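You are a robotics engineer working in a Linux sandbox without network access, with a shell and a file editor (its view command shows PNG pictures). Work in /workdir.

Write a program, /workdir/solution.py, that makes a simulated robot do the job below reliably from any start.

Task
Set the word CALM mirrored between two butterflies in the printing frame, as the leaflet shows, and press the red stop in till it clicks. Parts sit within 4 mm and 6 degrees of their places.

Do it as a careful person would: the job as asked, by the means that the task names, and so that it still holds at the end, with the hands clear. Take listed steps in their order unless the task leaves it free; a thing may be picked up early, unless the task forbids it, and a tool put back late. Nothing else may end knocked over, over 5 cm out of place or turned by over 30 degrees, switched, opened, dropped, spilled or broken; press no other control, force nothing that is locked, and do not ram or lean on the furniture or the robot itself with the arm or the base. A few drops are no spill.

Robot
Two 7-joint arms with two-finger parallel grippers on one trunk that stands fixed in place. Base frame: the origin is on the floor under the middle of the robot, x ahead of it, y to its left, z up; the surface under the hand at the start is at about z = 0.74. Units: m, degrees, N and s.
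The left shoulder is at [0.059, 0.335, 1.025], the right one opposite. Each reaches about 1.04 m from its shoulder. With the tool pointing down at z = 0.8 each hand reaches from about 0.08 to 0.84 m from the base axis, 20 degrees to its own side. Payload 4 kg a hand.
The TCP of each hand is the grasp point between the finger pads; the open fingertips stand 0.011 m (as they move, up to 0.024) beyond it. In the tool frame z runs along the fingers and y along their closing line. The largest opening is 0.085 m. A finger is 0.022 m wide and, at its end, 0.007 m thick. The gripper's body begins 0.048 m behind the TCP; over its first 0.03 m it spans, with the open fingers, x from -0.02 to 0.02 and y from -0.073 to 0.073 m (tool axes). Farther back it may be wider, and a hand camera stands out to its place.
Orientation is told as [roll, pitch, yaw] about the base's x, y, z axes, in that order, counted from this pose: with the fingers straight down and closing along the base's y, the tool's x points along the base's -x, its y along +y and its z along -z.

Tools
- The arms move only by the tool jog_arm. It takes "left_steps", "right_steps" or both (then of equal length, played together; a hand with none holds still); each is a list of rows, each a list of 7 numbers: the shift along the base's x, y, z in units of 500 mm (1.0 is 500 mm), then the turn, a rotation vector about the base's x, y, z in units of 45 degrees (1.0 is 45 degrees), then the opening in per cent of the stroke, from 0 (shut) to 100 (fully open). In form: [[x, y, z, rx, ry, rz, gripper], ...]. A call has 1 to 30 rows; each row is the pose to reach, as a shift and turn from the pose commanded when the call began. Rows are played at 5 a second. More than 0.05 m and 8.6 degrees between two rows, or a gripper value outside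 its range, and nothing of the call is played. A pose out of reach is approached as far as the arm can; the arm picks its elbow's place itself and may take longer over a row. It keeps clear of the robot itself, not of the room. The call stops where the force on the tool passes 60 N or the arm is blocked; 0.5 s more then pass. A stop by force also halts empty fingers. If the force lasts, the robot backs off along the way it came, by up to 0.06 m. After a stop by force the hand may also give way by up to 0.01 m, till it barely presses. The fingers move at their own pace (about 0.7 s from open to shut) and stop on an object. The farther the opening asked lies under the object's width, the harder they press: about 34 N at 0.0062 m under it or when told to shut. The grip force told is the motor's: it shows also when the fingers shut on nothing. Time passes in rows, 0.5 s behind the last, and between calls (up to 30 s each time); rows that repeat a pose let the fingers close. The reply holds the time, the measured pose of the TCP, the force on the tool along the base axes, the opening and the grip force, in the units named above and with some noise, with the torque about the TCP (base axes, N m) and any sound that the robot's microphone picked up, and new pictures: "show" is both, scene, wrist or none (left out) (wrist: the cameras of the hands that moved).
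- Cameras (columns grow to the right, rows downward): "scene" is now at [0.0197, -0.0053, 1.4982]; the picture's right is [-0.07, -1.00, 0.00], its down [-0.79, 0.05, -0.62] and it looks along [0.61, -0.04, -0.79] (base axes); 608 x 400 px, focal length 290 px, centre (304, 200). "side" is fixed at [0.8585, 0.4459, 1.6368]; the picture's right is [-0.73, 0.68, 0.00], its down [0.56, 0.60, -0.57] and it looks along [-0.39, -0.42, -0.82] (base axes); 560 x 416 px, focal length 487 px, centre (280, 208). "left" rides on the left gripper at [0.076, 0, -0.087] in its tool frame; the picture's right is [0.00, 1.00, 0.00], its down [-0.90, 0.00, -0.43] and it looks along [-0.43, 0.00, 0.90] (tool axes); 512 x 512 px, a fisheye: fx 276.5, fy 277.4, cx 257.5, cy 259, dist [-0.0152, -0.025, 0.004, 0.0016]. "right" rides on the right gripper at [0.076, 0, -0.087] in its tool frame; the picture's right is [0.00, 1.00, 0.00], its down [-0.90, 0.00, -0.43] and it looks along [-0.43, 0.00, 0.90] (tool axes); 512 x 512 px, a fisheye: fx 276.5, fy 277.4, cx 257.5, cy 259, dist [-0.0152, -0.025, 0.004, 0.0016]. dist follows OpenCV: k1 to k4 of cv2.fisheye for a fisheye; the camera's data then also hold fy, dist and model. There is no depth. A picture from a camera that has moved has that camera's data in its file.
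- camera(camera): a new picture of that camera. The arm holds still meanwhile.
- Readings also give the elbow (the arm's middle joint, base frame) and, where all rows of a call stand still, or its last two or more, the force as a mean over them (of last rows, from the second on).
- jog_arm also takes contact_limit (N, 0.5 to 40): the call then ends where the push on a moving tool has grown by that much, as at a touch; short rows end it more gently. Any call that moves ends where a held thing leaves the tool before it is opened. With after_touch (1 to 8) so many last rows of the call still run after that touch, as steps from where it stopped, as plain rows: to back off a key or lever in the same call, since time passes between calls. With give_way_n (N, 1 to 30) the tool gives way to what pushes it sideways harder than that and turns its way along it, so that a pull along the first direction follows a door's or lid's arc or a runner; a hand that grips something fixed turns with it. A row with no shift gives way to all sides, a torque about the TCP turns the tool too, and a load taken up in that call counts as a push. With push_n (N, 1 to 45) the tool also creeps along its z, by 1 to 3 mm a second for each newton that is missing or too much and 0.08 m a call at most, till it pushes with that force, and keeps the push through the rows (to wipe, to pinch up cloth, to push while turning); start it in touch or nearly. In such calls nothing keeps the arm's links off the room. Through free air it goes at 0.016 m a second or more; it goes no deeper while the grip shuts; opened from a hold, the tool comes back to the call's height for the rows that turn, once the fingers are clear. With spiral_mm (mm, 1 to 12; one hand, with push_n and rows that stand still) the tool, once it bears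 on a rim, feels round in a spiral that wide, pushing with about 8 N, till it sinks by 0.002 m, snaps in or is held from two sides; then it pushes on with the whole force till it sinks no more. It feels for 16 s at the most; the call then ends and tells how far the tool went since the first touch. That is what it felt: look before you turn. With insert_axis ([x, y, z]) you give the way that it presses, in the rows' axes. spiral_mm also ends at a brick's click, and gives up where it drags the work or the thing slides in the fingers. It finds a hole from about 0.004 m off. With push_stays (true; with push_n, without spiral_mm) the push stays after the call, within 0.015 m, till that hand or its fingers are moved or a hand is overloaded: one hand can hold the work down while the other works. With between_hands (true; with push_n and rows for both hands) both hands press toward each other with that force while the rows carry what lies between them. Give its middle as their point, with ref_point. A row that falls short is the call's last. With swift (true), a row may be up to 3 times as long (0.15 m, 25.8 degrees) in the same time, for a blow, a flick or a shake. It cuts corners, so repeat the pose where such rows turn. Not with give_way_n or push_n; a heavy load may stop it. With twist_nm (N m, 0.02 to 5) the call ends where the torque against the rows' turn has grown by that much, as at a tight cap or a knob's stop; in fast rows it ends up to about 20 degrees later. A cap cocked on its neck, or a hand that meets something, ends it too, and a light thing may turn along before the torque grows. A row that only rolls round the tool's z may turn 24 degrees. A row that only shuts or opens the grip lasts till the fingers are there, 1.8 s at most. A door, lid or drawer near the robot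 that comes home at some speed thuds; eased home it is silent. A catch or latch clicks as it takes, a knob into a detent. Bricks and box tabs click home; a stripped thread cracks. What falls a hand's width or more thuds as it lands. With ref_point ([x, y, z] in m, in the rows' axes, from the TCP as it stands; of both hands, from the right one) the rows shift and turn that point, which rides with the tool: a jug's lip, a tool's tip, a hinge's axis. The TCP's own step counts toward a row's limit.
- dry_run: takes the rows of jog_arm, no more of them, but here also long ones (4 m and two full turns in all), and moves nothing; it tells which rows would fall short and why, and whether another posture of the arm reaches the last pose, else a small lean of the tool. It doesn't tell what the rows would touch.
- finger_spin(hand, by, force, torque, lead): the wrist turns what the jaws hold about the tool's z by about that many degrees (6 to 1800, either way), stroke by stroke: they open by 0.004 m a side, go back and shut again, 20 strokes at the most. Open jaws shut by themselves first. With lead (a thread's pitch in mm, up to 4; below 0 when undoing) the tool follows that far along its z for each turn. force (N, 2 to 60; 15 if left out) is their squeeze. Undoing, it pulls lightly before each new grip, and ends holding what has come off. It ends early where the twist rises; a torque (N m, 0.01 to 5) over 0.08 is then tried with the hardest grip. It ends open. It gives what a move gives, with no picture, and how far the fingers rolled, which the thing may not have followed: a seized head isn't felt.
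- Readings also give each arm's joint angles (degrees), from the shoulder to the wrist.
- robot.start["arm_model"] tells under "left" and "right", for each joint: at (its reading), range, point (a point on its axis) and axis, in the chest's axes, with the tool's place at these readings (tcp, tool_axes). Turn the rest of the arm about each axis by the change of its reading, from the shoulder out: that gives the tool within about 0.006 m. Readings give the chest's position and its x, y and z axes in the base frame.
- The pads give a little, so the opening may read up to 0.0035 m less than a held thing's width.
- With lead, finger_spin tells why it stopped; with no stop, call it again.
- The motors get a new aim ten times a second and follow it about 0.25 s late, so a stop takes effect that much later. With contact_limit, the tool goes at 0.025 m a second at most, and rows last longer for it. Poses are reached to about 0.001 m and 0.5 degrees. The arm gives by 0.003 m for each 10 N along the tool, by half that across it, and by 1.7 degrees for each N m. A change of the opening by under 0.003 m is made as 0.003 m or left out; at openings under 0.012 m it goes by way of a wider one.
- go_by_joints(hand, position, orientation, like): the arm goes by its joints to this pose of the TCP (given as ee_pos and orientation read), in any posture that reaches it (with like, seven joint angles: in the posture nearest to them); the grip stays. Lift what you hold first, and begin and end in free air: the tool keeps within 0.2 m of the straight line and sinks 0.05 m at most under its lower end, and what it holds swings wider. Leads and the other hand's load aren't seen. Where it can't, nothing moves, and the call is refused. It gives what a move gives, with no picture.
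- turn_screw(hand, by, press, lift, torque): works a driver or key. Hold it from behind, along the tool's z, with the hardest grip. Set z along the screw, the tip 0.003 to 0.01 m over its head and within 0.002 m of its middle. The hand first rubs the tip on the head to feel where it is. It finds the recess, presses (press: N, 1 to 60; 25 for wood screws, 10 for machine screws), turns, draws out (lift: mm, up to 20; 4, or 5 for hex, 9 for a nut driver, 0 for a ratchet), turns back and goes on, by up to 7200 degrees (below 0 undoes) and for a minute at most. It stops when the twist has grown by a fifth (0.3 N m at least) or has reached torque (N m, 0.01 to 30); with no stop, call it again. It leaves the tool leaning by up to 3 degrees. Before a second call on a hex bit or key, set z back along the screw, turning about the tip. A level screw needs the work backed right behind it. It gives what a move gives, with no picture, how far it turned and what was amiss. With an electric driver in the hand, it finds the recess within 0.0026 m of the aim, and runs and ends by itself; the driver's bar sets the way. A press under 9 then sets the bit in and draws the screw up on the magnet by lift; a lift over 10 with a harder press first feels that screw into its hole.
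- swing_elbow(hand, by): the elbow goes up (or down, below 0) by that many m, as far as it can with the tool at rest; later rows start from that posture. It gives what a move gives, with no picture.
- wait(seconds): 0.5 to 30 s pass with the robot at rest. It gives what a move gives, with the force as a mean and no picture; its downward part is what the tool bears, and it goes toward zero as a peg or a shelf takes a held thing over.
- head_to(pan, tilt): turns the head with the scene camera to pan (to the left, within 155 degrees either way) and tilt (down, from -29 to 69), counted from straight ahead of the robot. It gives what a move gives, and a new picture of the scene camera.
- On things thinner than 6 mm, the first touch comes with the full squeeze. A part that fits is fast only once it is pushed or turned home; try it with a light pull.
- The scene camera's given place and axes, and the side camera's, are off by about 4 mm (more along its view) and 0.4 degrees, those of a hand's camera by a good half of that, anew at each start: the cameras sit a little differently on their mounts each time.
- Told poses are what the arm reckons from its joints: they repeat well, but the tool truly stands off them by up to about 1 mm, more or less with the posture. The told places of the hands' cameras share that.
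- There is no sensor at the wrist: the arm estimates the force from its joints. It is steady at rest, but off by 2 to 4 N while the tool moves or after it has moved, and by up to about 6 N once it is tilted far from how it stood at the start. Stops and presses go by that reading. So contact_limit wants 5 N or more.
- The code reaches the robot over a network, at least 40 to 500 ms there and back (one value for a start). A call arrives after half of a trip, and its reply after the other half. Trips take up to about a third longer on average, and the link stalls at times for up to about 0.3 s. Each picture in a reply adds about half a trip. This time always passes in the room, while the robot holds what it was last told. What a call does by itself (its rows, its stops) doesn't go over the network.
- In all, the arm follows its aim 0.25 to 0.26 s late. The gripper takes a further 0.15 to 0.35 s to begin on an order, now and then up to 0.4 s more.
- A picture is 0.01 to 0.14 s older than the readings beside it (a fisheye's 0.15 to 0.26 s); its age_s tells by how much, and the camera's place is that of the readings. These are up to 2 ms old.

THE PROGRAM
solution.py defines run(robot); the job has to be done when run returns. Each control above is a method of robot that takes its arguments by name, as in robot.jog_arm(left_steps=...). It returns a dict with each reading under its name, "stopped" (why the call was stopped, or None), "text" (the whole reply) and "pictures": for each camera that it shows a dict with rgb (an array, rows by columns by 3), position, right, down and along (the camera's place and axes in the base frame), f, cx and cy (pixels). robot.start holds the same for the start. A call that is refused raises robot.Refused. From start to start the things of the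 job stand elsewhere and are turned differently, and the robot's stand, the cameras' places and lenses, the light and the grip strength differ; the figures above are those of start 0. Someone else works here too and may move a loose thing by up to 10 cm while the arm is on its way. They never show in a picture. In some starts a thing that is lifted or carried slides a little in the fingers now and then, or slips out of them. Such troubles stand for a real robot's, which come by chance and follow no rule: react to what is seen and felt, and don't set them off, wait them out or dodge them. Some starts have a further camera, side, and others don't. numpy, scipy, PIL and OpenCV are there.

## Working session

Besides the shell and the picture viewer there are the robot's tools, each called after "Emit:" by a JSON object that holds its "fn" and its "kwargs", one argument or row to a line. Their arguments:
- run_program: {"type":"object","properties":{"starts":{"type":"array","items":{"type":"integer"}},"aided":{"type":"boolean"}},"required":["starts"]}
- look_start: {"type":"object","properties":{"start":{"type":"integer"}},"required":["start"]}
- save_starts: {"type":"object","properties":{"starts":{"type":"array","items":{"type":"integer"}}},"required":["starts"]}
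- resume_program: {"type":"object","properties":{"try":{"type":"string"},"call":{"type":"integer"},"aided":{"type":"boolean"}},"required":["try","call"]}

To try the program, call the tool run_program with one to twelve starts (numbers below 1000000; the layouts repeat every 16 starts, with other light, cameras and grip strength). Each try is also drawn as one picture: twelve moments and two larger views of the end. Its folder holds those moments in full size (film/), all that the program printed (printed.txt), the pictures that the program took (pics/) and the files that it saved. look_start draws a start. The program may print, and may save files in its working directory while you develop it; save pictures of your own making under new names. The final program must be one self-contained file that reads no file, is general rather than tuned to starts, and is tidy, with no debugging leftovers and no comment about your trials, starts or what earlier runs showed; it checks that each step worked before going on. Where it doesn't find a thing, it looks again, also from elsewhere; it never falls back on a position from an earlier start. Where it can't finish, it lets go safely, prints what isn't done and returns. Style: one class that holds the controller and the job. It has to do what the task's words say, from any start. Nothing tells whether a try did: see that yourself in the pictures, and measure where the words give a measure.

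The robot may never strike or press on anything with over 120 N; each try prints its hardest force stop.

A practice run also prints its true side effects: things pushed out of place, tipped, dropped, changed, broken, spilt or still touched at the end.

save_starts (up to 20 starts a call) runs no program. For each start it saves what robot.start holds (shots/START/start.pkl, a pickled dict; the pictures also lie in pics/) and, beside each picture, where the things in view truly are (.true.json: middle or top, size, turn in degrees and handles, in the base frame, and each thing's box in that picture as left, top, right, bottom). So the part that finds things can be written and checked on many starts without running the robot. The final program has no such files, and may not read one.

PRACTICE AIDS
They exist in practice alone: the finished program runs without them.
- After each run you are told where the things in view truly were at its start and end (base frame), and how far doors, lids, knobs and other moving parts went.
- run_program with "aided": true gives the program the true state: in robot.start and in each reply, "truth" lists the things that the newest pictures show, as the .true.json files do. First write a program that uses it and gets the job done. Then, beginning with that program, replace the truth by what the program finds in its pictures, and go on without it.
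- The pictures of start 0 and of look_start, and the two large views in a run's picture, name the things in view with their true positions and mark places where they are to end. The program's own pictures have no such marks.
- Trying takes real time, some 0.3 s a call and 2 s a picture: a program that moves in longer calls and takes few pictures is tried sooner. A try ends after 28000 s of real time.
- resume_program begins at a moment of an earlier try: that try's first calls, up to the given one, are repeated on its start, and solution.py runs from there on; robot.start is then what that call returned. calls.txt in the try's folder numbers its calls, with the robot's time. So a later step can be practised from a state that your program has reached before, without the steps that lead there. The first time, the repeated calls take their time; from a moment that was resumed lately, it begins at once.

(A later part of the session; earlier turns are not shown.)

```bash
cd /workdir; cat p3_job.py; wc -l p*_*.py
```

```text
# ---------------------------------------------------------------- the arm and the hand

def posture(hand, pose):
    """How an arm stands at a pose with its elbow up and a little out, and its strain (under 1 is within reach)."""
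    line = pose[:3, 3] - WRIST_TO_TCP * pose[:3, 2] - SHOULDER[hand]
    reach, level = np.linalg.norm(line), unit(np.array([-line[1], line[0], 0]))
    along = min((UPPER_ARM ** 2 - FOREARM ** 2 + reach ** 2) / (2 * reach), UPPER_ARM)
    aside = 0.94 * np.cross(unit(line), level) + 0.34 * SIDE[hand] * level
    forearm = unit(line - unit(line) * along - aside * np.sqrt(UPPER_ARM ** 2 - along ** 2))
    bend, roll = np.degrees(np.arccos(forearm @ pose[:3, 2])), -SIDE[hand] * heading(forearm @ pose[:3, :3])
    # The wrist should bend the way that the elbow does, or at least sideways.
    alike = unit(np.cross(aside, line)) @ unit(np.cross(forearm, pose[:3, 2]))
    ahead = bend * (alike + 0.2 * (1 - alike ** 2))
    across = -SIDE[hand] * (SHOULDER[hand] + line)[1]
    limits = ((reach - 0.65) / 0.065, (0.38 - reach) / 0.08, (across - 0.1) / 0.13,
              (bend - 90) / 20, (32 - ahead) / 20, (abs(roll) - 135) / 35)
    return Record(roll=roll, strain=max(0, *limits))


def swing_path(hand, start, roll, goal, shift=0.04, angle=8):
    """Poses from start, where the wrist has that roll, to goal; they turn the way round that the wrist's stops allow."""
    ends = []
    for pose, wrist in ((start, roll), (goal, posture(hand, goal).roll)):
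        lean = unit(np.cross(pose[:3, 2], Z)) * np.degrees(np.arccos(np.clip(-pose[2, 2], -1, 1)))
        near = heading(pose[:3, 3] - SHOULDER[hand]) + SIDE[hand] * (145 - wrist)
        twist = heading(turn(-lean) @ -pose[:3, 0])
        ends.append(np.r_[pose[:3, 3], lean[:2], near + (twist - near + 180) % 360 - 180])
    change = ends[1] - ends[0]
    count = int(max(np.linalg.norm(change[:3]) / shift, (np.linalg.norm(change[3:5]) + abs(change[5])) / angle)) + 1
    return [rigid(turn((*at[3:5], 0)) @ turn(at[5] * Z) @ TOOL_DOWN, at[:3]) for at in np.linspace(*ends, count + 1)[1:]]


def straight_path(start, goal, shift, angle=4):
    way, rotation = goal[:3, 3] - start[:3, 3], turn_vector(goal[:3, :3] @ start[:3, :3].T)
    count = int(max(np.linalg.norm(way) / shift, np.linalg.norm(rotation) / angle)) + 1
    return [rigid(turn(rotation * k / count) @ start[:3, :3], start[:3, 3] + way * k / count) for k in range(1, count + 1)]


def shifted(pose, shift):
    return rigid(pose[:3, :3], pose[:3, 3] + shift)


def tilt(pose):
    return np.degrees(np.arccos(np.clip(pose[2, 2], -1, 1)))


def lies_flat(pose):
    return np.abs(pose[2, :3]).max() > np.cos(np.radians(6))


def levelled(pose):
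    """The pose laid flat on one of its faces, if it nearly is."""
    up = max(np.vstack([pose[:3, :3].T, -pose[:3, :3].T]), key=lambda face: face[2])
    return rigid(turn(np.degrees(np.cross(up, Z))) @ pose[:3, :3], pose[:3, 3]) if lies_flat(pose) else pose


@lru_cache(None)
def hand_points(gap):
    """Points on the outside of the fingers, the gripper's body, the wrist and the camera, with room to draw back."""
    finger = np.vstack([grid(np.linspace(-0.5, 0.5, 7) * FINGER_WIDTH, (gap / 2, gap / 2 + thick * MM), [tip_length(gap) - back * MM])
                        for back, thick in ((0, 7), (4, 7), (8, 8), (14, 10), (20, 14), (30, 20), (45, 28))])
    body = grid((-0.02, 0.02), np.linspace(-0.073, 0.073, 11), (-0.048, -0.063, -0.078))
    wrist = [(x, y, z) for x, y in arc(0, 0, 0.047, 0.047, 0, 330, 12) for z in np.linspace(-0.078, -0.38, 8)]
    camera = CAMERA_AT + grid((-0.025, 0, 0.022), (-0.03, -0.01, 0.01, 0.03), (0.012, -0.03, -0.07))
    return np.vstack([finger, finger * (1, -1, 1), body, wrist, camera])


def grip_width(kind, closing):
    return abs(closing) @ (WIDTH[kind], DEPTH, TYPE_HEIGHT)


def grip_pose(kind, closing, approach, tip):
    """The tool's pose in a part's axes, with the middle between its fingertips at tip."""
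    return rigid(np.array([np.cross(closing, approach), closing, approach]).T, tip - approach * tip_length(grip_width(kind, closing)))


def twins(kind, pose, axes=(Z,)):
    """The pose and, for the stop, those that look the same: half a turn round these axes."""
    return [pose] + [pose @ rigid(turn(180 * axis)) for axis in axes if kind not in GLYPHS]


def box_of(part):
    return part.pose, half_size(part.kind) + Z * relief(part.kind) / 2


# ---------------------------------------------------------------- the job

class Typesetter:
    """Moves the robot and does the job.  A step that doesn't work raises RuntimeError."""

    def __init__(self, robot):
        self.robot, self.reading = robot, robot.start
        self.hand, self.held = "left", None
        self.aim = {hand: self.measured(hand) for hand in SIDE}
        self.opening = dict.fromkeys(SIDE, STROKE)
        self.mount, self.drift = {}, {hand: [] for hand in SIDE}
        self.frame, self.leaflet, self.shelf, self.board = None, None, None, None
        self.overview, self.parts, self.line, self.missed = [], [], [], []
        self.stop_top, self.clicked, self.line_touched = np.zeros(3), False, False

    # ------------------------------------------------------------ moving

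    def call(self, control, **arguments):
        """Runs one of the robot's controls and listens for a click."""
        reply = getattr(self.robot, control)(**arguments)
        self.clicked |= any(sound in str(reply.get("heard")) for sound in ("snap", "click"))
        return reply

    def measured(self, hand):
        roll, pitch, yaw = self.reading[hand + "_orientation"]
        return rigid(turn(yaw * Z) @ turn(pitch * Y) @ turn(roll * X) @ TOOL_DOWN, self.reading[hand + "_ee_pos"])

    @property
    def tool(self):
        return self.measured(self.hand)

    @property
    def gap(self):
        return self.reading[self.hand + "_finger_gap"]

    def rows(self, hand, poses):
        """These poses as the steps of one call, counted from where the hand was last sent."""
        start, opening = self.aim[hand], 100 * self.opening[hand] / STROKE
        rows = [np.r_[(pose[:3, 3] - start[:3, 3]) / 0.5, turn_vector(pose[:3, :3] @ start[:3, :3].T) / 45, opening] for pose in poses]
        return {hand + "_steps": [row.tolist() for row in rows]}

    def play(self, poses, **limits):
        """Takes the hand through these poses and tells whether something stopped it."""
        for first in range(0, len(poses), 20):
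            chunk = poses[first:first + 20]
            self.reading = self.call("jog_arm", **self.rows(self.hand, chunk), **limits)
            stopped = self.reading["stopped"]
            self.aim[self.hand] = self.tool if stopped else chunk[-1]
            if self.held and (self.gap < self.held.width - 0.005 or "left the tool" in str(stopped)):
                kind = self.held.kind
                self.release()
                self.parts[-1].pose[2, 3] = self.ground(self.parts[-1].pose[:3, 3]) + TYPE_HEIGHT / 2
                raise RuntimeError(f"the {kind} slipped out of the fingers")
            if stopped:
                return True
        return False

    def move(self, goal, step=0.015, **limits):
        """A short straight move; tells whether something stopped it."""
        return self.play(straight_path(self.aim[self.hand], goal, step), **limits)

    def nudge(self, way, step=0.015, **limits):
        return self.move(shifted(self.aim[self.hand], way), step, **limits)

    def route(self, goal):
        """A way to a pose, over all that lies on the table and clear of the leaflet and the shelf."""
        start, roll, points = self.aim[self.hand], self.reading[self.hand + "_joint angles"][6], hand_points(STROKE)
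        boxes = [box for box in (self.leaflet, self.shelf) if box]
        for detour in ((0, 0, 0), (-0.06, 0, 0), (0, -0.06, 0), (-0.12, 0, 0), (-0.12, -0.12, 0), (-0.2, 0, 0)):
            stops = [shifted(pose, detour + Z * max(0, TABLE + 0.073 - carry(pose, points)[:, 2].min())) for pose in (start, goal)]
            over = swing_path(self.hand, stops[0], roll, stops[1])
            if all(box_distance(carry(pose, points), *box).min() > 0.01 for pose in over[:-1] for box in boxes):
                break
        return straight_path(start, stops[0], 0.04) + over + straight_path(stops[1], goal, 0.04)

    def travel(self, goal):
        """Goes to a pose in free air and comes to rest there."""
        for _ in range(2):
            if self.play(self.route(goal) + [goal] * 2):
                break
            if np.linalg.norm(self.tool[:3, 3] - goal[:3, 3]) < 0.006:
                return
            self.aim[self.hand] = self.tool
        self.unwind()
        raise RuntimeError(f"the {self.hand} hand didn't get where it was sent")

    def unwind(self):
        """Frees an arm that is stuck: lifts the hand and the elbow, and parks it by its joints."""
        self.nudge(max(0, TABLE + 0.2 - self.tool[2, 3]) * Z)
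        self.call("swing_elbow", hand=self.hand, by=0.3)
        self.park_joints()

    def park_joints(self):
        self.reading = self.call("go_by_joints", hand=self.hand, position=list(PARKING[self.hand]), orientation=[0, 0, 0],
                                 like=PARKED_JOINTS)
        self.aim[self.hand] = self.tool

    def can_reach(self, hand, goals):
        """Asks the robot whether a hand can go through these poses."""
        poses, start, roll = [], self.aim[hand], self.reading[hand + "_joint angles"][6]
        for goal in goals:
            poses += swing_path(hand, start, roll, goal, 0.5, 70)
            start, roll = goal, posture(hand, goal).roll
        reply = self.call("dry_run", **self.rows(hand, poses))
        note("dry", hand, reply["text"])  #dev
        return "every row is in reach" in reply["text"]

    def set_fingers(self, opening):
        self.opening[self.hand] = opening
        self.play([self.aim[self.hand]] * 2)

    def park(self):
        self.opening[self.hand] = STROKE
        self.travel(rigid(TOOL_DOWN, PARKING[self.hand]))
        self.park_joints()

    def use(self, hand):
        """Makes this the working hand; the other one is parked."""
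        if hand != self.hand:
            self.park()
            self.hand = hand

    def clearance(self, pose, gap, ground, beside=None):
        """How far the hand at a pose stays from the ground and from all known things but one."""
        points = carry(pose, hand_points(gap))
        frame = shifted(self.frame, -Z * FRAME_HEIGHT / 2), np.r_[FRAME_HALF, FRAME_HEIGHT / 2]
        boxes = [frame, self.leaflet, self.shelf, self.board]
        boxes += [box_of(part) for part in self.parts if part is not beside and np.linalg.norm(part.pose[:3, 3] - pose[:3, 3]) < 0.2]
        # Fingers that only graze the end of the line would lift its last part along.
        boxes += [(seat, half + 0.003 * X) for seat, half in map(box_of, self.set_parts())]
        return min(points[:, 2].min() - ground, *(box_distance(points, *box).min() for box in boxes if box))

    # ------------------------------------------------------------ looking

    def snap(self):
        """A view from the hand's camera, in the axes of the arm's readings."""
        view = make_view(self.call("camera", camera=self.hand)["pictures"][self.hand], self.mount.get(self.hand, np.eye(4)), self.gap)
        self.drift[self.hand].append(self.tool[:3, 3] - view.tool[:3, 3])
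        drift = np.median(self.drift[self.hand][-12:], 0)
        view.pose, view.tool = shifted(view.pose, drift), shifted(view.tool, drift)
        keep(view, self)  #dev
        return view

    def viewpoint(self, hand, point, twist, distance, beyond=0.0):
        """A pose that has the point that far ahead of the fingers, leaning outward if need be; None if there is none."""
        for lean in (0, 10, 20, 30):
            axes = turn(lean * unit(np.cross(point - SHOULDER[hand], Z))) @ turn(twist * Z) @ TOOL_DOWN
            pose = rigid(axes, point - axes @ (-beyond, 0, distance))
            if posture(hand, pose).strain < 0.85 and self.clearance(pose, STROKE, TABLE + 0.03) > 0.012:
                return pose
        return None

    def look_at(self, point, twists, count, distance=0.08, beyond=0.0):
        """Views of a point, with the hand turned to the first so many of these twists that it can reach."""
        views = []
        for twist in twists:
            pose = self.viewpoint(self.hand, point, twist, distance, beyond)
            if pose is not None and len(views) < count:
                self.opening[self.hand] = STROKE
                self.travel(pose)
                views.append(self.snap())
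        return views

    def easy_twists(self, point, *offsets):
        """Twists counted from the one that has the camera nearly under the forearm."""
        return [heading(point - SHOULDER[self.hand]) + SIDE[self.hand] * offset for offset in offsets]

    def nearer_hand(self, point):
        return min(SIDE, key=lambda hand: np.linalg.norm(point - SHOULDER[hand]) - 0.08 * (hand == self.hand))

    def set_parts(self):
        """The parts that are in the frame already."""
        return [Record(kind=kind, pose=self.frame @ self.seat(index)) for index, kind in enumerate(self.line)]

    def covers(self):
        """The boxes that may hide a loose part: the parts that are set, the frame's four walls and the leaflet."""
        boxes = [(pose, half - 0.7 * MM) for pose, half in map(box_of, self.set_parts())]
        for axis, side in itertools.product(np.eye(2), (1, -1)):
            middle, half = side * axis * (FRAME_HALF + SLOT_HALF) / 2, FRAME_HALF - axis * (FRAME_HALF + SLOT_HALF) / 2
            boxes.append((self.frame @ rigid(origin=np.r_[middle, -FRAME_HEIGHT / 2]), np.r_[half, FRAME_HEIGHT / 2 - 0.5 * MM]))
        return boxes + [self.leaflet]

    def on_frame(self, point):
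        return (np.abs(carry(inverse(self.frame), point)[:2]) < FRAME_HALF).all()

    def ground(self, point):
        """About how high the foot of a part lies there: on the table or a board, or on the frame or in its slot."""
        return self.frame[2, 3] - SLOT_DEPTH / 2 if self.on_frame(point) else TABLE + BOARD_HEIGHT / 2

    def find_scene(self):
        """Finds the frame, the leaflet and the shelf roughly with the head's camera."""
        pan, nod = self.reading["head pan, tilt"]
        for more_pan, more_nod in ((0, 0), (0, -12), (20, 0), (-20, 0)):
            view = make_view(self.call("head_to", pan=pan + more_pan, tilt=nod + more_nod)["pictures"]["scene"])
            frame, frame_score = scan_frame(view, TABLE, np.arange(0.3, 0.95, 0.004), np.arange(-0.5, 0.5, 0.004))
            leaflet, leaflet_score = scan_leaflet(view, TABLE, np.arange(0.55, 1.1, 0.005), np.arange(-0.5, 0.5, 0.005))
            note("scene", frame[:3, 3], heading(frame[:, 0]), frame_score, leaflet[:3, 3], heading(leaflet[:, 0]), leaflet_score)  #dev
            if frame_score > 0.7 and leaflet_score > 0.55:
< truncated lines 287-558 >
...el(pose)
            views.append(self.snap())
        pose = fit_pose(views, part.kind, plan.pose, leeway=(5, 5, 5, 5, 5, 5), covers=self.covers())
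        pose = fit_pose(views, part.kind, levelled(pose), (2, 1.5), (5, 5, 5, 0.1, 0.1, 0.1), self.covers())
        last = judge(views[-1:], part.kind, pose, self.covers())
        note("last look", describe(last), (pose[:3, 3] - plan.pose[:3, 3]) * 1000)  #dev
        if last.score < 0.38 or np.linalg.norm(pose[:3, 3] - plan.pose[:3, 3]) > 0.006:
            raise RuntimeError(f"the {part.kind} isn't where it was")
        goal = pose @ plan.grip
        self.line_touched |= self.on_frame(pose[:3, 3])
        if (self.move(goal @ rigid(origin=-0.012 * Z), 0.005, contact_limit=7)
                or self.nudge(goal[:3, 3] - self.tool[:3, 3], 0.003, contact_limit=7)):
            raise RuntimeError(f"the fingers met something on their way round the {part.kind}")
        self.set_fingers(0.0)
        if not -0.0045 < self.gap - plan.width < 0.002:
            raise RuntimeError(f"the fingers didn't close on the {part.kind}")
        self.parts = [other for other in self.parts if other is not part]
        between = carry(inverse(self.tool), pose[:3, 3]) * (1, 0, 1) + Y * inverse(plan.grip)[1, 3]
        note("gripped", (between - inverse(plan.grip)[:3, 3]) * 1000, self.gap * 1000)  #dev
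        self.held = Record(kind=part.kind, pose=rigid(plan.grip[:3, :3].T, between), width=plan.width)
        self.nudge(0.04 * Z, 0.008)

    def refit_held(self, view):
        """Finds how the part sits in the fingers now, and tells whether it was seen there."""
        kind, held = self.held.kind, view.tool @ self.held.pose
        closing, upright = np.abs(self.held.pose[1, :3]), np.abs(held[2, :3])

        def fit(shift, pitch, leeway, swing):
            start = rigid(turn(pitch * view.tool[:3, 1]) @ held[:3, :3], held[:3, 3] + shift * MM)
            leeway = np.r_[0.5 * closing + leeway * (1 - closing), 0.05 + swing * closing]
            return judge([view], kind, fit_pose([view], kind, start, (8, 5, 3, 2, 1.5, 1.5), leeway))

        sunk = max((fit(-drop * Z, 0, 0.2 + 2 * upright, 0) for drop in (0, 4)), key=lambda fit: fit.score)
        starts = itertools.product((0 * Z, 5 * Z, 5 * X, -5 * X), (0, -12, 12))
        swung = max((fit(view.tool[:3, :3] @ shift, pitch, 5, 10) for shift, pitch in starts), key=lambda fit: fit.score)
        apart = inverse(sunk.pose) @ swung.pose
        differs = np.linalg.norm(apart[:3, 3]) > 0.005 or np.linalg.norm(turn_vector(apart[:3, :3])) > 5.5
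        best = swung if swung.score > sunk.score + (0.07 if differs else 0.22) else sunk
        for f in (sunk, swung): moved = inverse(view.tool) @ f.pose; note("held", f is best, f.score, (moved[:3, 3] - self.held.pose[:3, 3]) * 1000, turn_vector(moved[:3, :3] @ self.held.pose[:3, :3].T))  #dev
        if best.score > 0.45:
            self.held.pose = inverse(view.tool) @ best.pose
        return best.score > 0.45

    def release(self):
        """Counts the held part among the loose ones again, where it is now."""
        part, self.held = Record(kind=self.held.kind, pose=self.tool @ self.held.pose, score=0, read=True), None
        self.parts.append(part)
        if part.kind == "stop":
            self.stop_top = part.pose[:3, 2]

    def let_go(self):
        """Opens the fingers a little and draws them off whatever is between them."""
        if self.held:
            self.release()
        self.set_fingers(min(self.gap + 0.012, STROKE))
        self.nudge(0.015 * Z - 0.02 * self.tool[:3, 2], 0.008)

    def put_down(self, goal):
        """Sets the held part down on the table, by touch."""
        self.travel(shifted(goal, 0.04 * Z) @ inverse(self.held.pose))
        self.refit_held(self.snap())
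        tool = goal @ inverse(self.held.pose)
        if self.move(shifted(tool, 0.012 * Z), 0.005, contact_limit=7):
            # Whatever lies there counts as an unread part from now on, so that another spot is chosen.
            self.parts.append(Record(kind=self.held.kind, pose=goal, score=0, read=False))
            raise RuntimeError(f"something is in the way of the {self.held.kind}")
        self.move(shifted(tool, -0.006 * Z), 0.001, contact_limit=5)
        note("put down", (self.tool[:3, 3] - tool[:3, 3]) * 1000)  #dev
        self.let_go()

    def put_aside(self):
        """Sets the held part down on a bare spot, after something has gone wrong."""
        self.nudge(0.03 * Z, 0.005)
        part = Record(kind=self.held.kind)
        place = self.best_place(self.hand, inverse(self.held.pose), self.resting_places(part), part)
        if place is None:
            self.lower()
        else:
            self.put_down(place[1])

    def lower(self):
        """Sets the held part down on whatever lies under it."""
        self.nudge((TABLE - self.tool[2, 3]) * Z, 0.003, contact_limit=5)
        self.let_go()

    def insert(self):
        """Lowers the held part into the slot, slides it up to its neighbour and lets go."""
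        kind, seat = self.held.kind, self.seat()
        hover = shifted(self.frame @ seat, 0.05 * Z) @ inverse(self.held.pose)
        overlook = shifted(hover, (self.frame[:3, 3] - hover[:3, 3] - 0.04 * hover[:3, 0]) * (1, 1, 0) + 0.02 * Z)
        views = []
        if posture(self.hand, overlook).strain < 1 and self.clearance(overlook, DEPTH, TABLE) > 0.012:
            self.travel(overlook)
            views.append(self.snap())
            self.refit_frame(views)
        self.travel(shifted(self.frame @ seat, 0.032 * Z) @ inverse(self.held.pose))
        views.append(self.snap())
        if not self.refit_held(views[-1]):
            raise RuntimeError(f"the {kind} wasn't seen in the fingers")
        if not self.refit_frame(views):
            raise RuntimeError("the frame wasn't seen")
        seat = self.frame @ seat

        def off_seat():
            return carry(inverse(seat), (self.tool @ self.held.pose)[:3, 3])

        def go(way, step, **limits):
            return self.nudge(seat[:3, :3] @ way, step, **limits)

        lowest = max(0, self.frame[2, 3] - carry(seat @ inverse(self.held.pose), hand_points(DEPTH))[:, 2].min())
        entry = np.array([0 if kind == "stop" else 0.003, 0, SLOT_DEPTH + 0.002])
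        self.move(seat @ rigid(origin=(0.0035, 0, 0.028)) @ inverse(self.held.pose), 0.004)
        if go(np.array([0.0035, 0, SLOT_DEPTH + 0.005]) - off_seat(), 0.003, contact_limit=7):
            raise RuntimeError(f"the {kind} met something over the slot")
        for along, aside in ((0, 0), (0, 0), (-1, 1), (-1, -1), (0, 2), (0, -2)):
            note("above", off_seat() * 1000, "lowest", lowest * 1000)  #dev
            go((entry + np.array([along, aside, 0]) * MM - off_seat()) * (0.9, 0.8, 1), 0.001, contact_limit=7)
            note("entry", off_seat() * 1000)  #dev
            go((lowest + 0.0025 - off_seat()[2]) * Z, 0.001, contact_limit=8)
            note("lowered", off_seat() * 1000)  #dev
            if off_seat()[2] < SLOT_DEPTH - 0.004:
                break
            go((SLOT_DEPTH + 0.005 - off_seat()[2]) * Z, 0.002)
        else:
            raise RuntimeError(f"the {kind} didn't go into the slot")
        if kind == "stop":
            go((0.002 - off_seat()[0]) * X, 0.001)
        else:
            go((-0.002 - off_seat()[0]) * X, 0.001)
            note("slid", off_seat() * 1000)  #dev
            go(0.001 * X, 0.001)
        go(-0.004 * Z, 0.001, contact_limit=5)
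        note("seated", off_seat() * 1000)  #dev
        self.let_go()

    def sits(self, index, views):
        """Whether the views show a part of the line in its place, the right way round."""
        kind, seat, covers = LINE[index], self.frame @ self.seat(index), self.covers()
        covers = covers[:index] + covers[index + (index < len(self.line)):]
        fit = judge(views, kind, fit_pose(views, kind, seat, leeway=(3, 0.5, 0.5, 0.5, 0.5, 0.5), covers=covers), covers)
        off = inverse(seat) @ fit.pose
        note("sits", index, describe(fit), off[:3, 3] * 1000, turn_vector(off[:3, :3]))  #dev
        in_place = np.linalg.norm(off[:3, 3] - X * MM) < 0.0035 and np.linalg.norm(turn_vector(off[:3, :3])) < 5
        return in_place and fit.score > (0.55 if kind in GLYPHS else 0.45)

    def check_seat(self, index, first_views):
        """Whether a part of the line is in its place; looks from more sides before it says no."""
        point = (self.frame @ self.seat(index))[:3, 3]
        more = (self.look_at(point, [twist], 1) for twist in self.easy_twists(point, 20, 110, 200, 65, 155))
        for views in filter(None, itertools.chain([first_views], more)):
            self.refit_frame(views)
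            if self.sits(index, views):
                return True
        return False

    def check_line(self):
        """Looks at the parts that were set; from the first one that is out of place on, they no longer count as set."""
        middle = self.frame[:3, 3]
        self.use(self.nearer_hand(middle))
        views = self.look_at(middle, self.easy_twists(middle, 20, 110, 200, 65, 155), 2, 0.11)
        count = next((index for index in range(len(self.line)) if not self.check_seat(index, views)), len(self.line))
        self.line, self.line_touched = self.line[:count], False

    def pressing_pose(self, along):
        """The hand and the pose that put the lowest edge of the shut fingertips on the stop's top, that far off its middle."""
        top = carry(self.frame, np.array([SLOT_HALF[0] - WIDTH["stop"] / 2 - MM + along, 0, TYPE_HEIGHT - SLOT_DEPTH]))
        tips = grid((-1, 1), (-1, 1), [1]) * (*TIPS_HALF, tip_length(0))
        options = []
        for hand, twist, lean in itertools.product(SIDE, range(0, 360, 90), (0, 10, 20, 30, 40)):
            axes = turn(lean * unit(np.cross(top - SHOULDER[hand], Z))) @ self.frame[:3, :3] @ turn(twist * Z) @ TOOL_DOWN
            corners = tips @ axes.T
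            pose = rigid(axes, top - corners[corners[:, 2] < corners[:, 2].min() + 0.001].mean(0))
            strain = posture(hand, pose).strain
            if strain < 1 and box_distance(carry(pose, hand_points(0)), *self.leaflet).min() > 0.01:
                options.append((2 * strain ** 2 + (lean / 15) ** 2 + 0.3 * (hand != self.hand) + 0.3 * (twist % 180 == 0), hand, pose))
        if not options:
            raise RuntimeError("no hand can press the stop")
        return min(options, key=lambda option: option[0])[1:]

    def press_stop(self, along):
        """Presses on the stop, harder and harder as long as the fingertips stay on it; tells whether it clicked."""
        hand, pose = self.pressing_pose(along)
        self.use(hand)
        self.opening[hand] = 0.0
        self.travel(shifted(pose, 0.025 * Z))
        self.nudge(pose[:3, 3] - self.tool[:3, 3] + 0.008 * Z, 0.004, contact_limit=7)
        self.nudge(pose[:3, 3] - self.tool[:3, 3] - 0.006 * Z, 0.001, contact_limit=5)
        # The arm yields outward under a push, so a way that leans toward the shoulder presses straight down.
        way = unit(0.3 * unit((SHOULDER[hand] - pose[:3, 3]) * (1, 1, 0)) - Z)
        for force in (10, 16, 21, 26):
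            if not self.clicked and np.linalg.norm(self.tool[:3, 3] - pose[:3, 3]) < 0.006:
                self.play([self.aim[hand]] * 6, push_n=force, insert_axis=way.tolist())
                note("press", force, (self.tool[:3, 3] - pose[:3, 3]) * 1000, self.clicked)  #dev
        self.nudge(-0.065 * way, 0.008)
        self.aim[hand] = self.tool
        return self.clicked

    # ------------------------------------------------------------ the steps

    def advance(self):
        """Brings the next part a step on: to a better place on the table, or into the frame for good."""
        if self.line_touched:
            self.check_line()
        index = len(self.line)
        note("=====", LINE[index], self.reading["time"])  #dev
        part = self.locate(LINE[index], (self.frame @ self.seat())[:3, 3])
        plan = self.choose_plan(part)
        self.missed.append(plan.pose @ plan.grip)
        self.pick(part, plan)
        self.missed = []
        if not plan.to_frame:
            self.put_down(plan.goal)
            return
        self.clicked = False
        self.insert()
        self.opening[self.hand] = STROKE
        self.travel(shifted(self.aim[self.hand], 0.02 * Z))
        if not self.check_seat(index, [self.snap()]):
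            raise RuntimeError(f"the {part.kind} doesn't sit in its place")
        if part.kind == "stop" and not self.clicked and not any(self.press_stop(along * MM) for along in (0, -3, 3)):
            self.stop_top = -Z
            raise RuntimeError("the stop doesn't click this way up")
        self.parts.pop()
        self.line.append(part.kind)

    def set_next(self):
        """Gets the next part into the frame, beginning anew when a step goes wrong."""
        count, troubles = len(self.line), 0
        for _ in range(30):
            try:
                if self.held:
                    self.put_aside()
                self.advance()
            except (RuntimeError, self.robot.Refused) as trouble:
                print(f"Trying again: {trouble}.")
                note("TROUBLE", trouble)  #dev
                troubles += 1
                if troubles > 10:
                    break
                if not self.held:
                    self.let_go()
            if len(self.line) > count:
                return
        raise RuntimeError(f"the {LINE[len(self.line)]} couldn't be set")

    def clear_hands(self):
        """Sets down what is still held and takes the hand away."""
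        for step in (self.put_aside, self.lower, self.park):
            try:
                if bool(self.held) != (step == self.park):
                    step()
            except (RuntimeError, self.robot.Refused) as trouble:
                print(f"While clearing the hands: {trouble}.")

    def run(self):
        try:
            self.park()
            self.use("right")
            self.park()
            self.find_scene()
            for hand in ("right", "left"):
                self.survey(hand, SURVEYS[0])
            note("parts", *["\n   " + describe(part) for part in self.parts])  #dev
            while len(self.line) < len(LINE):
                self.set_next()
            self.check_line()
            if len(self.line) < len(LINE):
                raise RuntimeError(f"the {LINE[len(self.line)]} is no longer in its place")
            print("The line is set and the stop has clicked.")
        except Exception as trouble:
            print(f"Not done: {trouble}. Not known to be set: {', '.join(LINE[len(self.line):]) or 'nothing'}.")
            note("GIVE UP", traceback.format_exc())  #dev
        self.clear_hands()


def run(robot):
    Typesetter(robot).run()
    99 p1_head.py
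   492 p2_old.py
   536 p2_vision.py
   800 p3_bak24.py
   827 p3_bak28.py
   833 p3_job.py
   596 p3_old.py
    42 p4_dev.py
  4225 total
```

```bash
cd /workdir; cat p1_head.py; cat t46.py; cat build.sh; cat ed.py; cat lg.sh
```

```text
"""Sets CALM, mirrored, between two butterflies in the printing frame and presses the red stop in.

Every thing is found by fitting its known shape to the edges in the hand cameras' pictures.
A part that lies on its side, or that no hand can take straight to its place, is first set
down upright on a bare spot of the table.  The stop looks alike from both ends but clicks only
one way up, so it is turned over if it stays silent.  Units: metres and degrees, unless marked as mm.
"""
import itertools
from functools import lru_cache, partial
from types import SimpleNamespace as Record

import cv2
import numpy as np
from scipy import ndimage, sparse

MM = 0.001
X, Y, Z = np.eye(3)

# The robot.
SIDE = {"left": 1, "right": -1}
SHOULDER = {hand: np.array([0.06, side * 0.33, 1.025]) for hand, side in SIDE.items()}
PARKING = {hand: (0.38, side * 0.36, 1.0) for hand, side in SIDE.items()}
# A parked arm has its elbow up and out, and all joints far from their ends.
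PARKED_JOINTS = [-60, 30, -85, 105, 30, 75, 145]
UPPER_ARM, FOREARM, WRIST_TO_TCP = 0.421, 0.314, 0.31
TOOL_DOWN = np.diag([-1.0, 1.0, -1.0])
CAMERA_AT = np.array([0.076, 0.0, -0.087])
CAMERA_AXES = np.array([[0.0, -0.9026, -0.4305], [1.0, 0.0, 0.0], [0.0, -0.4305, 0.9026]])
STROKE = 0.085
FINGER_WIDTH = 0.022
# Half the size of the flat end of the two shut fingertips.
TIPS_HALF = np.array([0.009, 0.005])
# Outline of one open fingertip as its hand's camera sees it (mm, tool axes): from, to, outward.
FINGER_OUTLINE = [((9.1, 44.0, 10.7), (9.1, 48.0, 10.7), (1, 0, 0)), ((6.0, 42.7, 10.7), (-7.0, 42.7, 10.7), (0, -1, 0)),
                  ((-11.0, 43.0, 7.0), (-11.0, 43.0, -16.0), (0, -1, 0)), ((11.0, 49.5, 7.5), (11.0, 49.6, 2.5), (0, 1, 0))]

# The parts: x runs along the line, y up the letter, z out of the face; the origin is the body's middle.
WIDTH = {"butterfly": 0.034, "M": 0.031, "L": 0.020, "A": 0.027, "C": 0.024, "E": 0.022, "P": 0.026, "stop": 0.016}
DEPTH, TYPE_HEIGHT, RELIEF = 0.030, 0.023, 0.003
LINE = ("butterfly", "M", "L", "A", "C", "butterfly", "stop")
# The turns that bring each of a part's six faces up.
FACES = (0 * Z, 90 * X, 90 * Y, -90 * X, -90 * Y, 180 * X)

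# The frame: the origin is the middle of its top, x runs toward the red mark, the label lies at -y.
FRAME_HALF = np.array([0.109, 0.040])
FRAME_HEIGHT = 0.020
SLOT_HALF = np.array([0.094, 0.0155])
SLOT_DEPTH = 0.010
LABEL = [(-45.2, -34.1), (45.2, -34.1), (45.2, -21.9), (-45.2, -21.9)]
MARK = [(78.7, -32.2), (93.3, -32.2), (86.0, -19.4)]

# The table, as high as it is told, and the boards on it.
TABLE, BOARD_HEIGHT = 0.74, 0.006
# The room kept free for the shelf at the table's left end: its half size, and how far ahead it begins.
SHELF_HALF, SHELF_FRONT = np.array([0.4, 0.4, 0.33]), 0.45

# The leaflet: the origin is the middle of its lower edge, y runs away from the reader.
LEAFLET_HALF, LEAFLET_HEIGHT, LEAFLET_LEAN = 0.21, 0.265, 0.55


def arc(x, y, a, b, first, last, count):
    """Points on an ellipse."""
    return [(x + a * np.cos(t), y + b * np.sin(t)) for t in np.radians(np.linspace(first, last, count))]


def mirrored(half):
    """The closed outline of which one half is given."""
    return half + [(-x, y) for x, y in reversed(half) if x]


WING_EYE = [(10.9, 7.7), (9.3, 8.1), (7.6, 7.3), (6.5, 5.7), (6.5, 4.4), (8.0, 4.0), (9.7, 4.8), (10.9, 6.3)]
# The raised faces in mm: the outline, then its holes.
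GLYPHS = {
    "butterfly": [mirrored([(0, -8.6), (1.6, -6.9), (3.8, -9.0), (6.2, -10.2), (7.9, -10.2), (9.2, -9.3), (9.9, -7.8),
                            (9.7, -6.0), (6.9, -1.2), (10.6, 1.1), (13.6, 4.5), (14.7, 7.0), (14.7, 9.0), (13.6, 10.7),
                            (11.3, 11.6), (8.9, 11.3), (2.0, 7.6), (0, 9.2)]),
                  WING_EYE, [(-x, y) for x, y in WING_EYE]],
    "M": [mirrored([(0, -7.4), (9.1, 4.2), (9.1, -11.9), (13.3, -11.9), (13.3, 11.9), (9.3, 11.9), (0, -0.2)])],
    "L": [[(7.8, 11.9), (3.7, 11.9), (3.7, -7.7), (-7.7, -7.7), (-7.7, -11.9), (7.8, -11.9)]],
    "A": [mirrored([(4.6, -6.6), (6.8, -11.9), (11.1, -11.9), (2.2, 11.9)]), [(0, 5.2), (3.0, -2.3), (-3.0, -2.3)]],
    "C": [arc(-0.4, 0, 10.3, 11.9, -139, 139, 17) + arc(-0.4, 0, 6.1, 7.6, 142, -142, 13)],
    "E": [[(-8.8, 11.9), (-8.8, 7.7), (4.7, 7.7), (4.7, 2.1), (-6.8, 2.1), (-6.8, -2.1), (4.7, -2.1), (4.7, -7.7),
           (-8.8, -7.7), (-8.8, -11.9), (8.8, -11.9), (8.8, 11.9)]],
    "P": [arc(-0.8, 4.5, 9.9, 7.4, 90, 270, 11) + [(6.5, -2.9), (6.5, -11.9), (10.7, -11.9), (10.7, 11.9)],
          arc(-0.8, 4.5, 5.1, 3.2, 90, 270, 7) + [(6.4, 1.3), (6.4, 7.7)]],
}

# How the colour (r, g, b) changes across an edge, going outward; ANY takes every change.
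ANY = (0.0, 0.0, 0.0)
INK_TO_WOOD = (1.0, 0.0, -0.6)
RED_TO_OTHER = (-1.0, 1.0, 0.0)
LABEL_TO_FRAME = (-0.5, -0.5, 0.0)
FRAME_TO_TABLE = (1.0, 0.0, -0.3)
DARK_TO_LIGHT = (0.4, 0.4, 0.2)

# Where a hand looks down from, at first and when a part is missing: x, distance from the frame's middle, twist.
SURVEYS = (((0.56, 0.08, 20), (0.70, 0.22, 20), (0.68, 0.40, 20), (0.52, 0.32, 60)),
           ((0.45, 0.42, 200), (0.45, 0.2, 200), (0.66, 0.1, 130), (0.66, 0.32, 130)),
           ((0.42, 0.05, 30), (0.42, 0.3, 30), (0.6, 0.55, 30), (0.76, 0.35, 30), (0.76, 0.12, 30)))
from dv import *
import sys
def note(*a): pass
exec(open('p3_job.py').read())
for s in map(int,sys.argv[1:]):
    S=pickle.load(open(f'shots/{s}/start.pkl','rb'))
    job=Typesetter(Record(start=S,head_to=lambda **k:S)); job.find_scene()
    T=truth(s); fr=[t for t in T if t['name']=='printing frame'][0]
    job.frame=rigid(turn(fr['yaw']*Z),(*fr['centre'][:2],0.76)); job.line=list(LINE[:6]); job.stop_top=-Z
    out=[]
    for dx in (-0.001,0.002):
        part=Record(kind='stop',pose=job.frame@rigid(origin=X*dx)@job.seat(),read=True); job.parts=[part]
        plans=job.plans_to_set(part,job.poses_of(part)) or job.plans_to_stage(part,job.poses_of(part))
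        out.append((len(plans),plans and (round(plans[0].cost,1),plans[0].opening,plans[0].grip[:3,2],plans[0].grip[:3,3]*1000)))
    print(s,*out,flush=True)
#!/bin/bash
cd /workdir
if [ "$1" = final ]; then cat p1_head.py p2_vision.py p3_job.py | grep -v '#dev$' > solution.py; else cat p1_head.py p2_vision.py p3_job.py p4_dev.py > solution.py; fi
python3 -m py_compile solution.py && wc -l solution.py
class F:
    def __init__(s,p): s.p=p; s.t=open(p).read()
    def rep(s,a,b):
        assert s.t.count(a)>=1,a
        s.t=s.t.replace(a,b); return s
    def block(s,start,end,new):
        i=s.t.index(start); j=s.t.index(end,i) if end else len(s.t)
        s.t=s.t[:i]+new+s.t[j:]; return s
    def save(s): open(s.p,'w').write(s.t)
#!/bin/bash
# lg.sh run [pattern-to-drop]
grep -v "${2:-   \. \|found\|snap\|dry\|^   \|frame}" runs/$1/log.txt | cut -c1-${W:-170}
```

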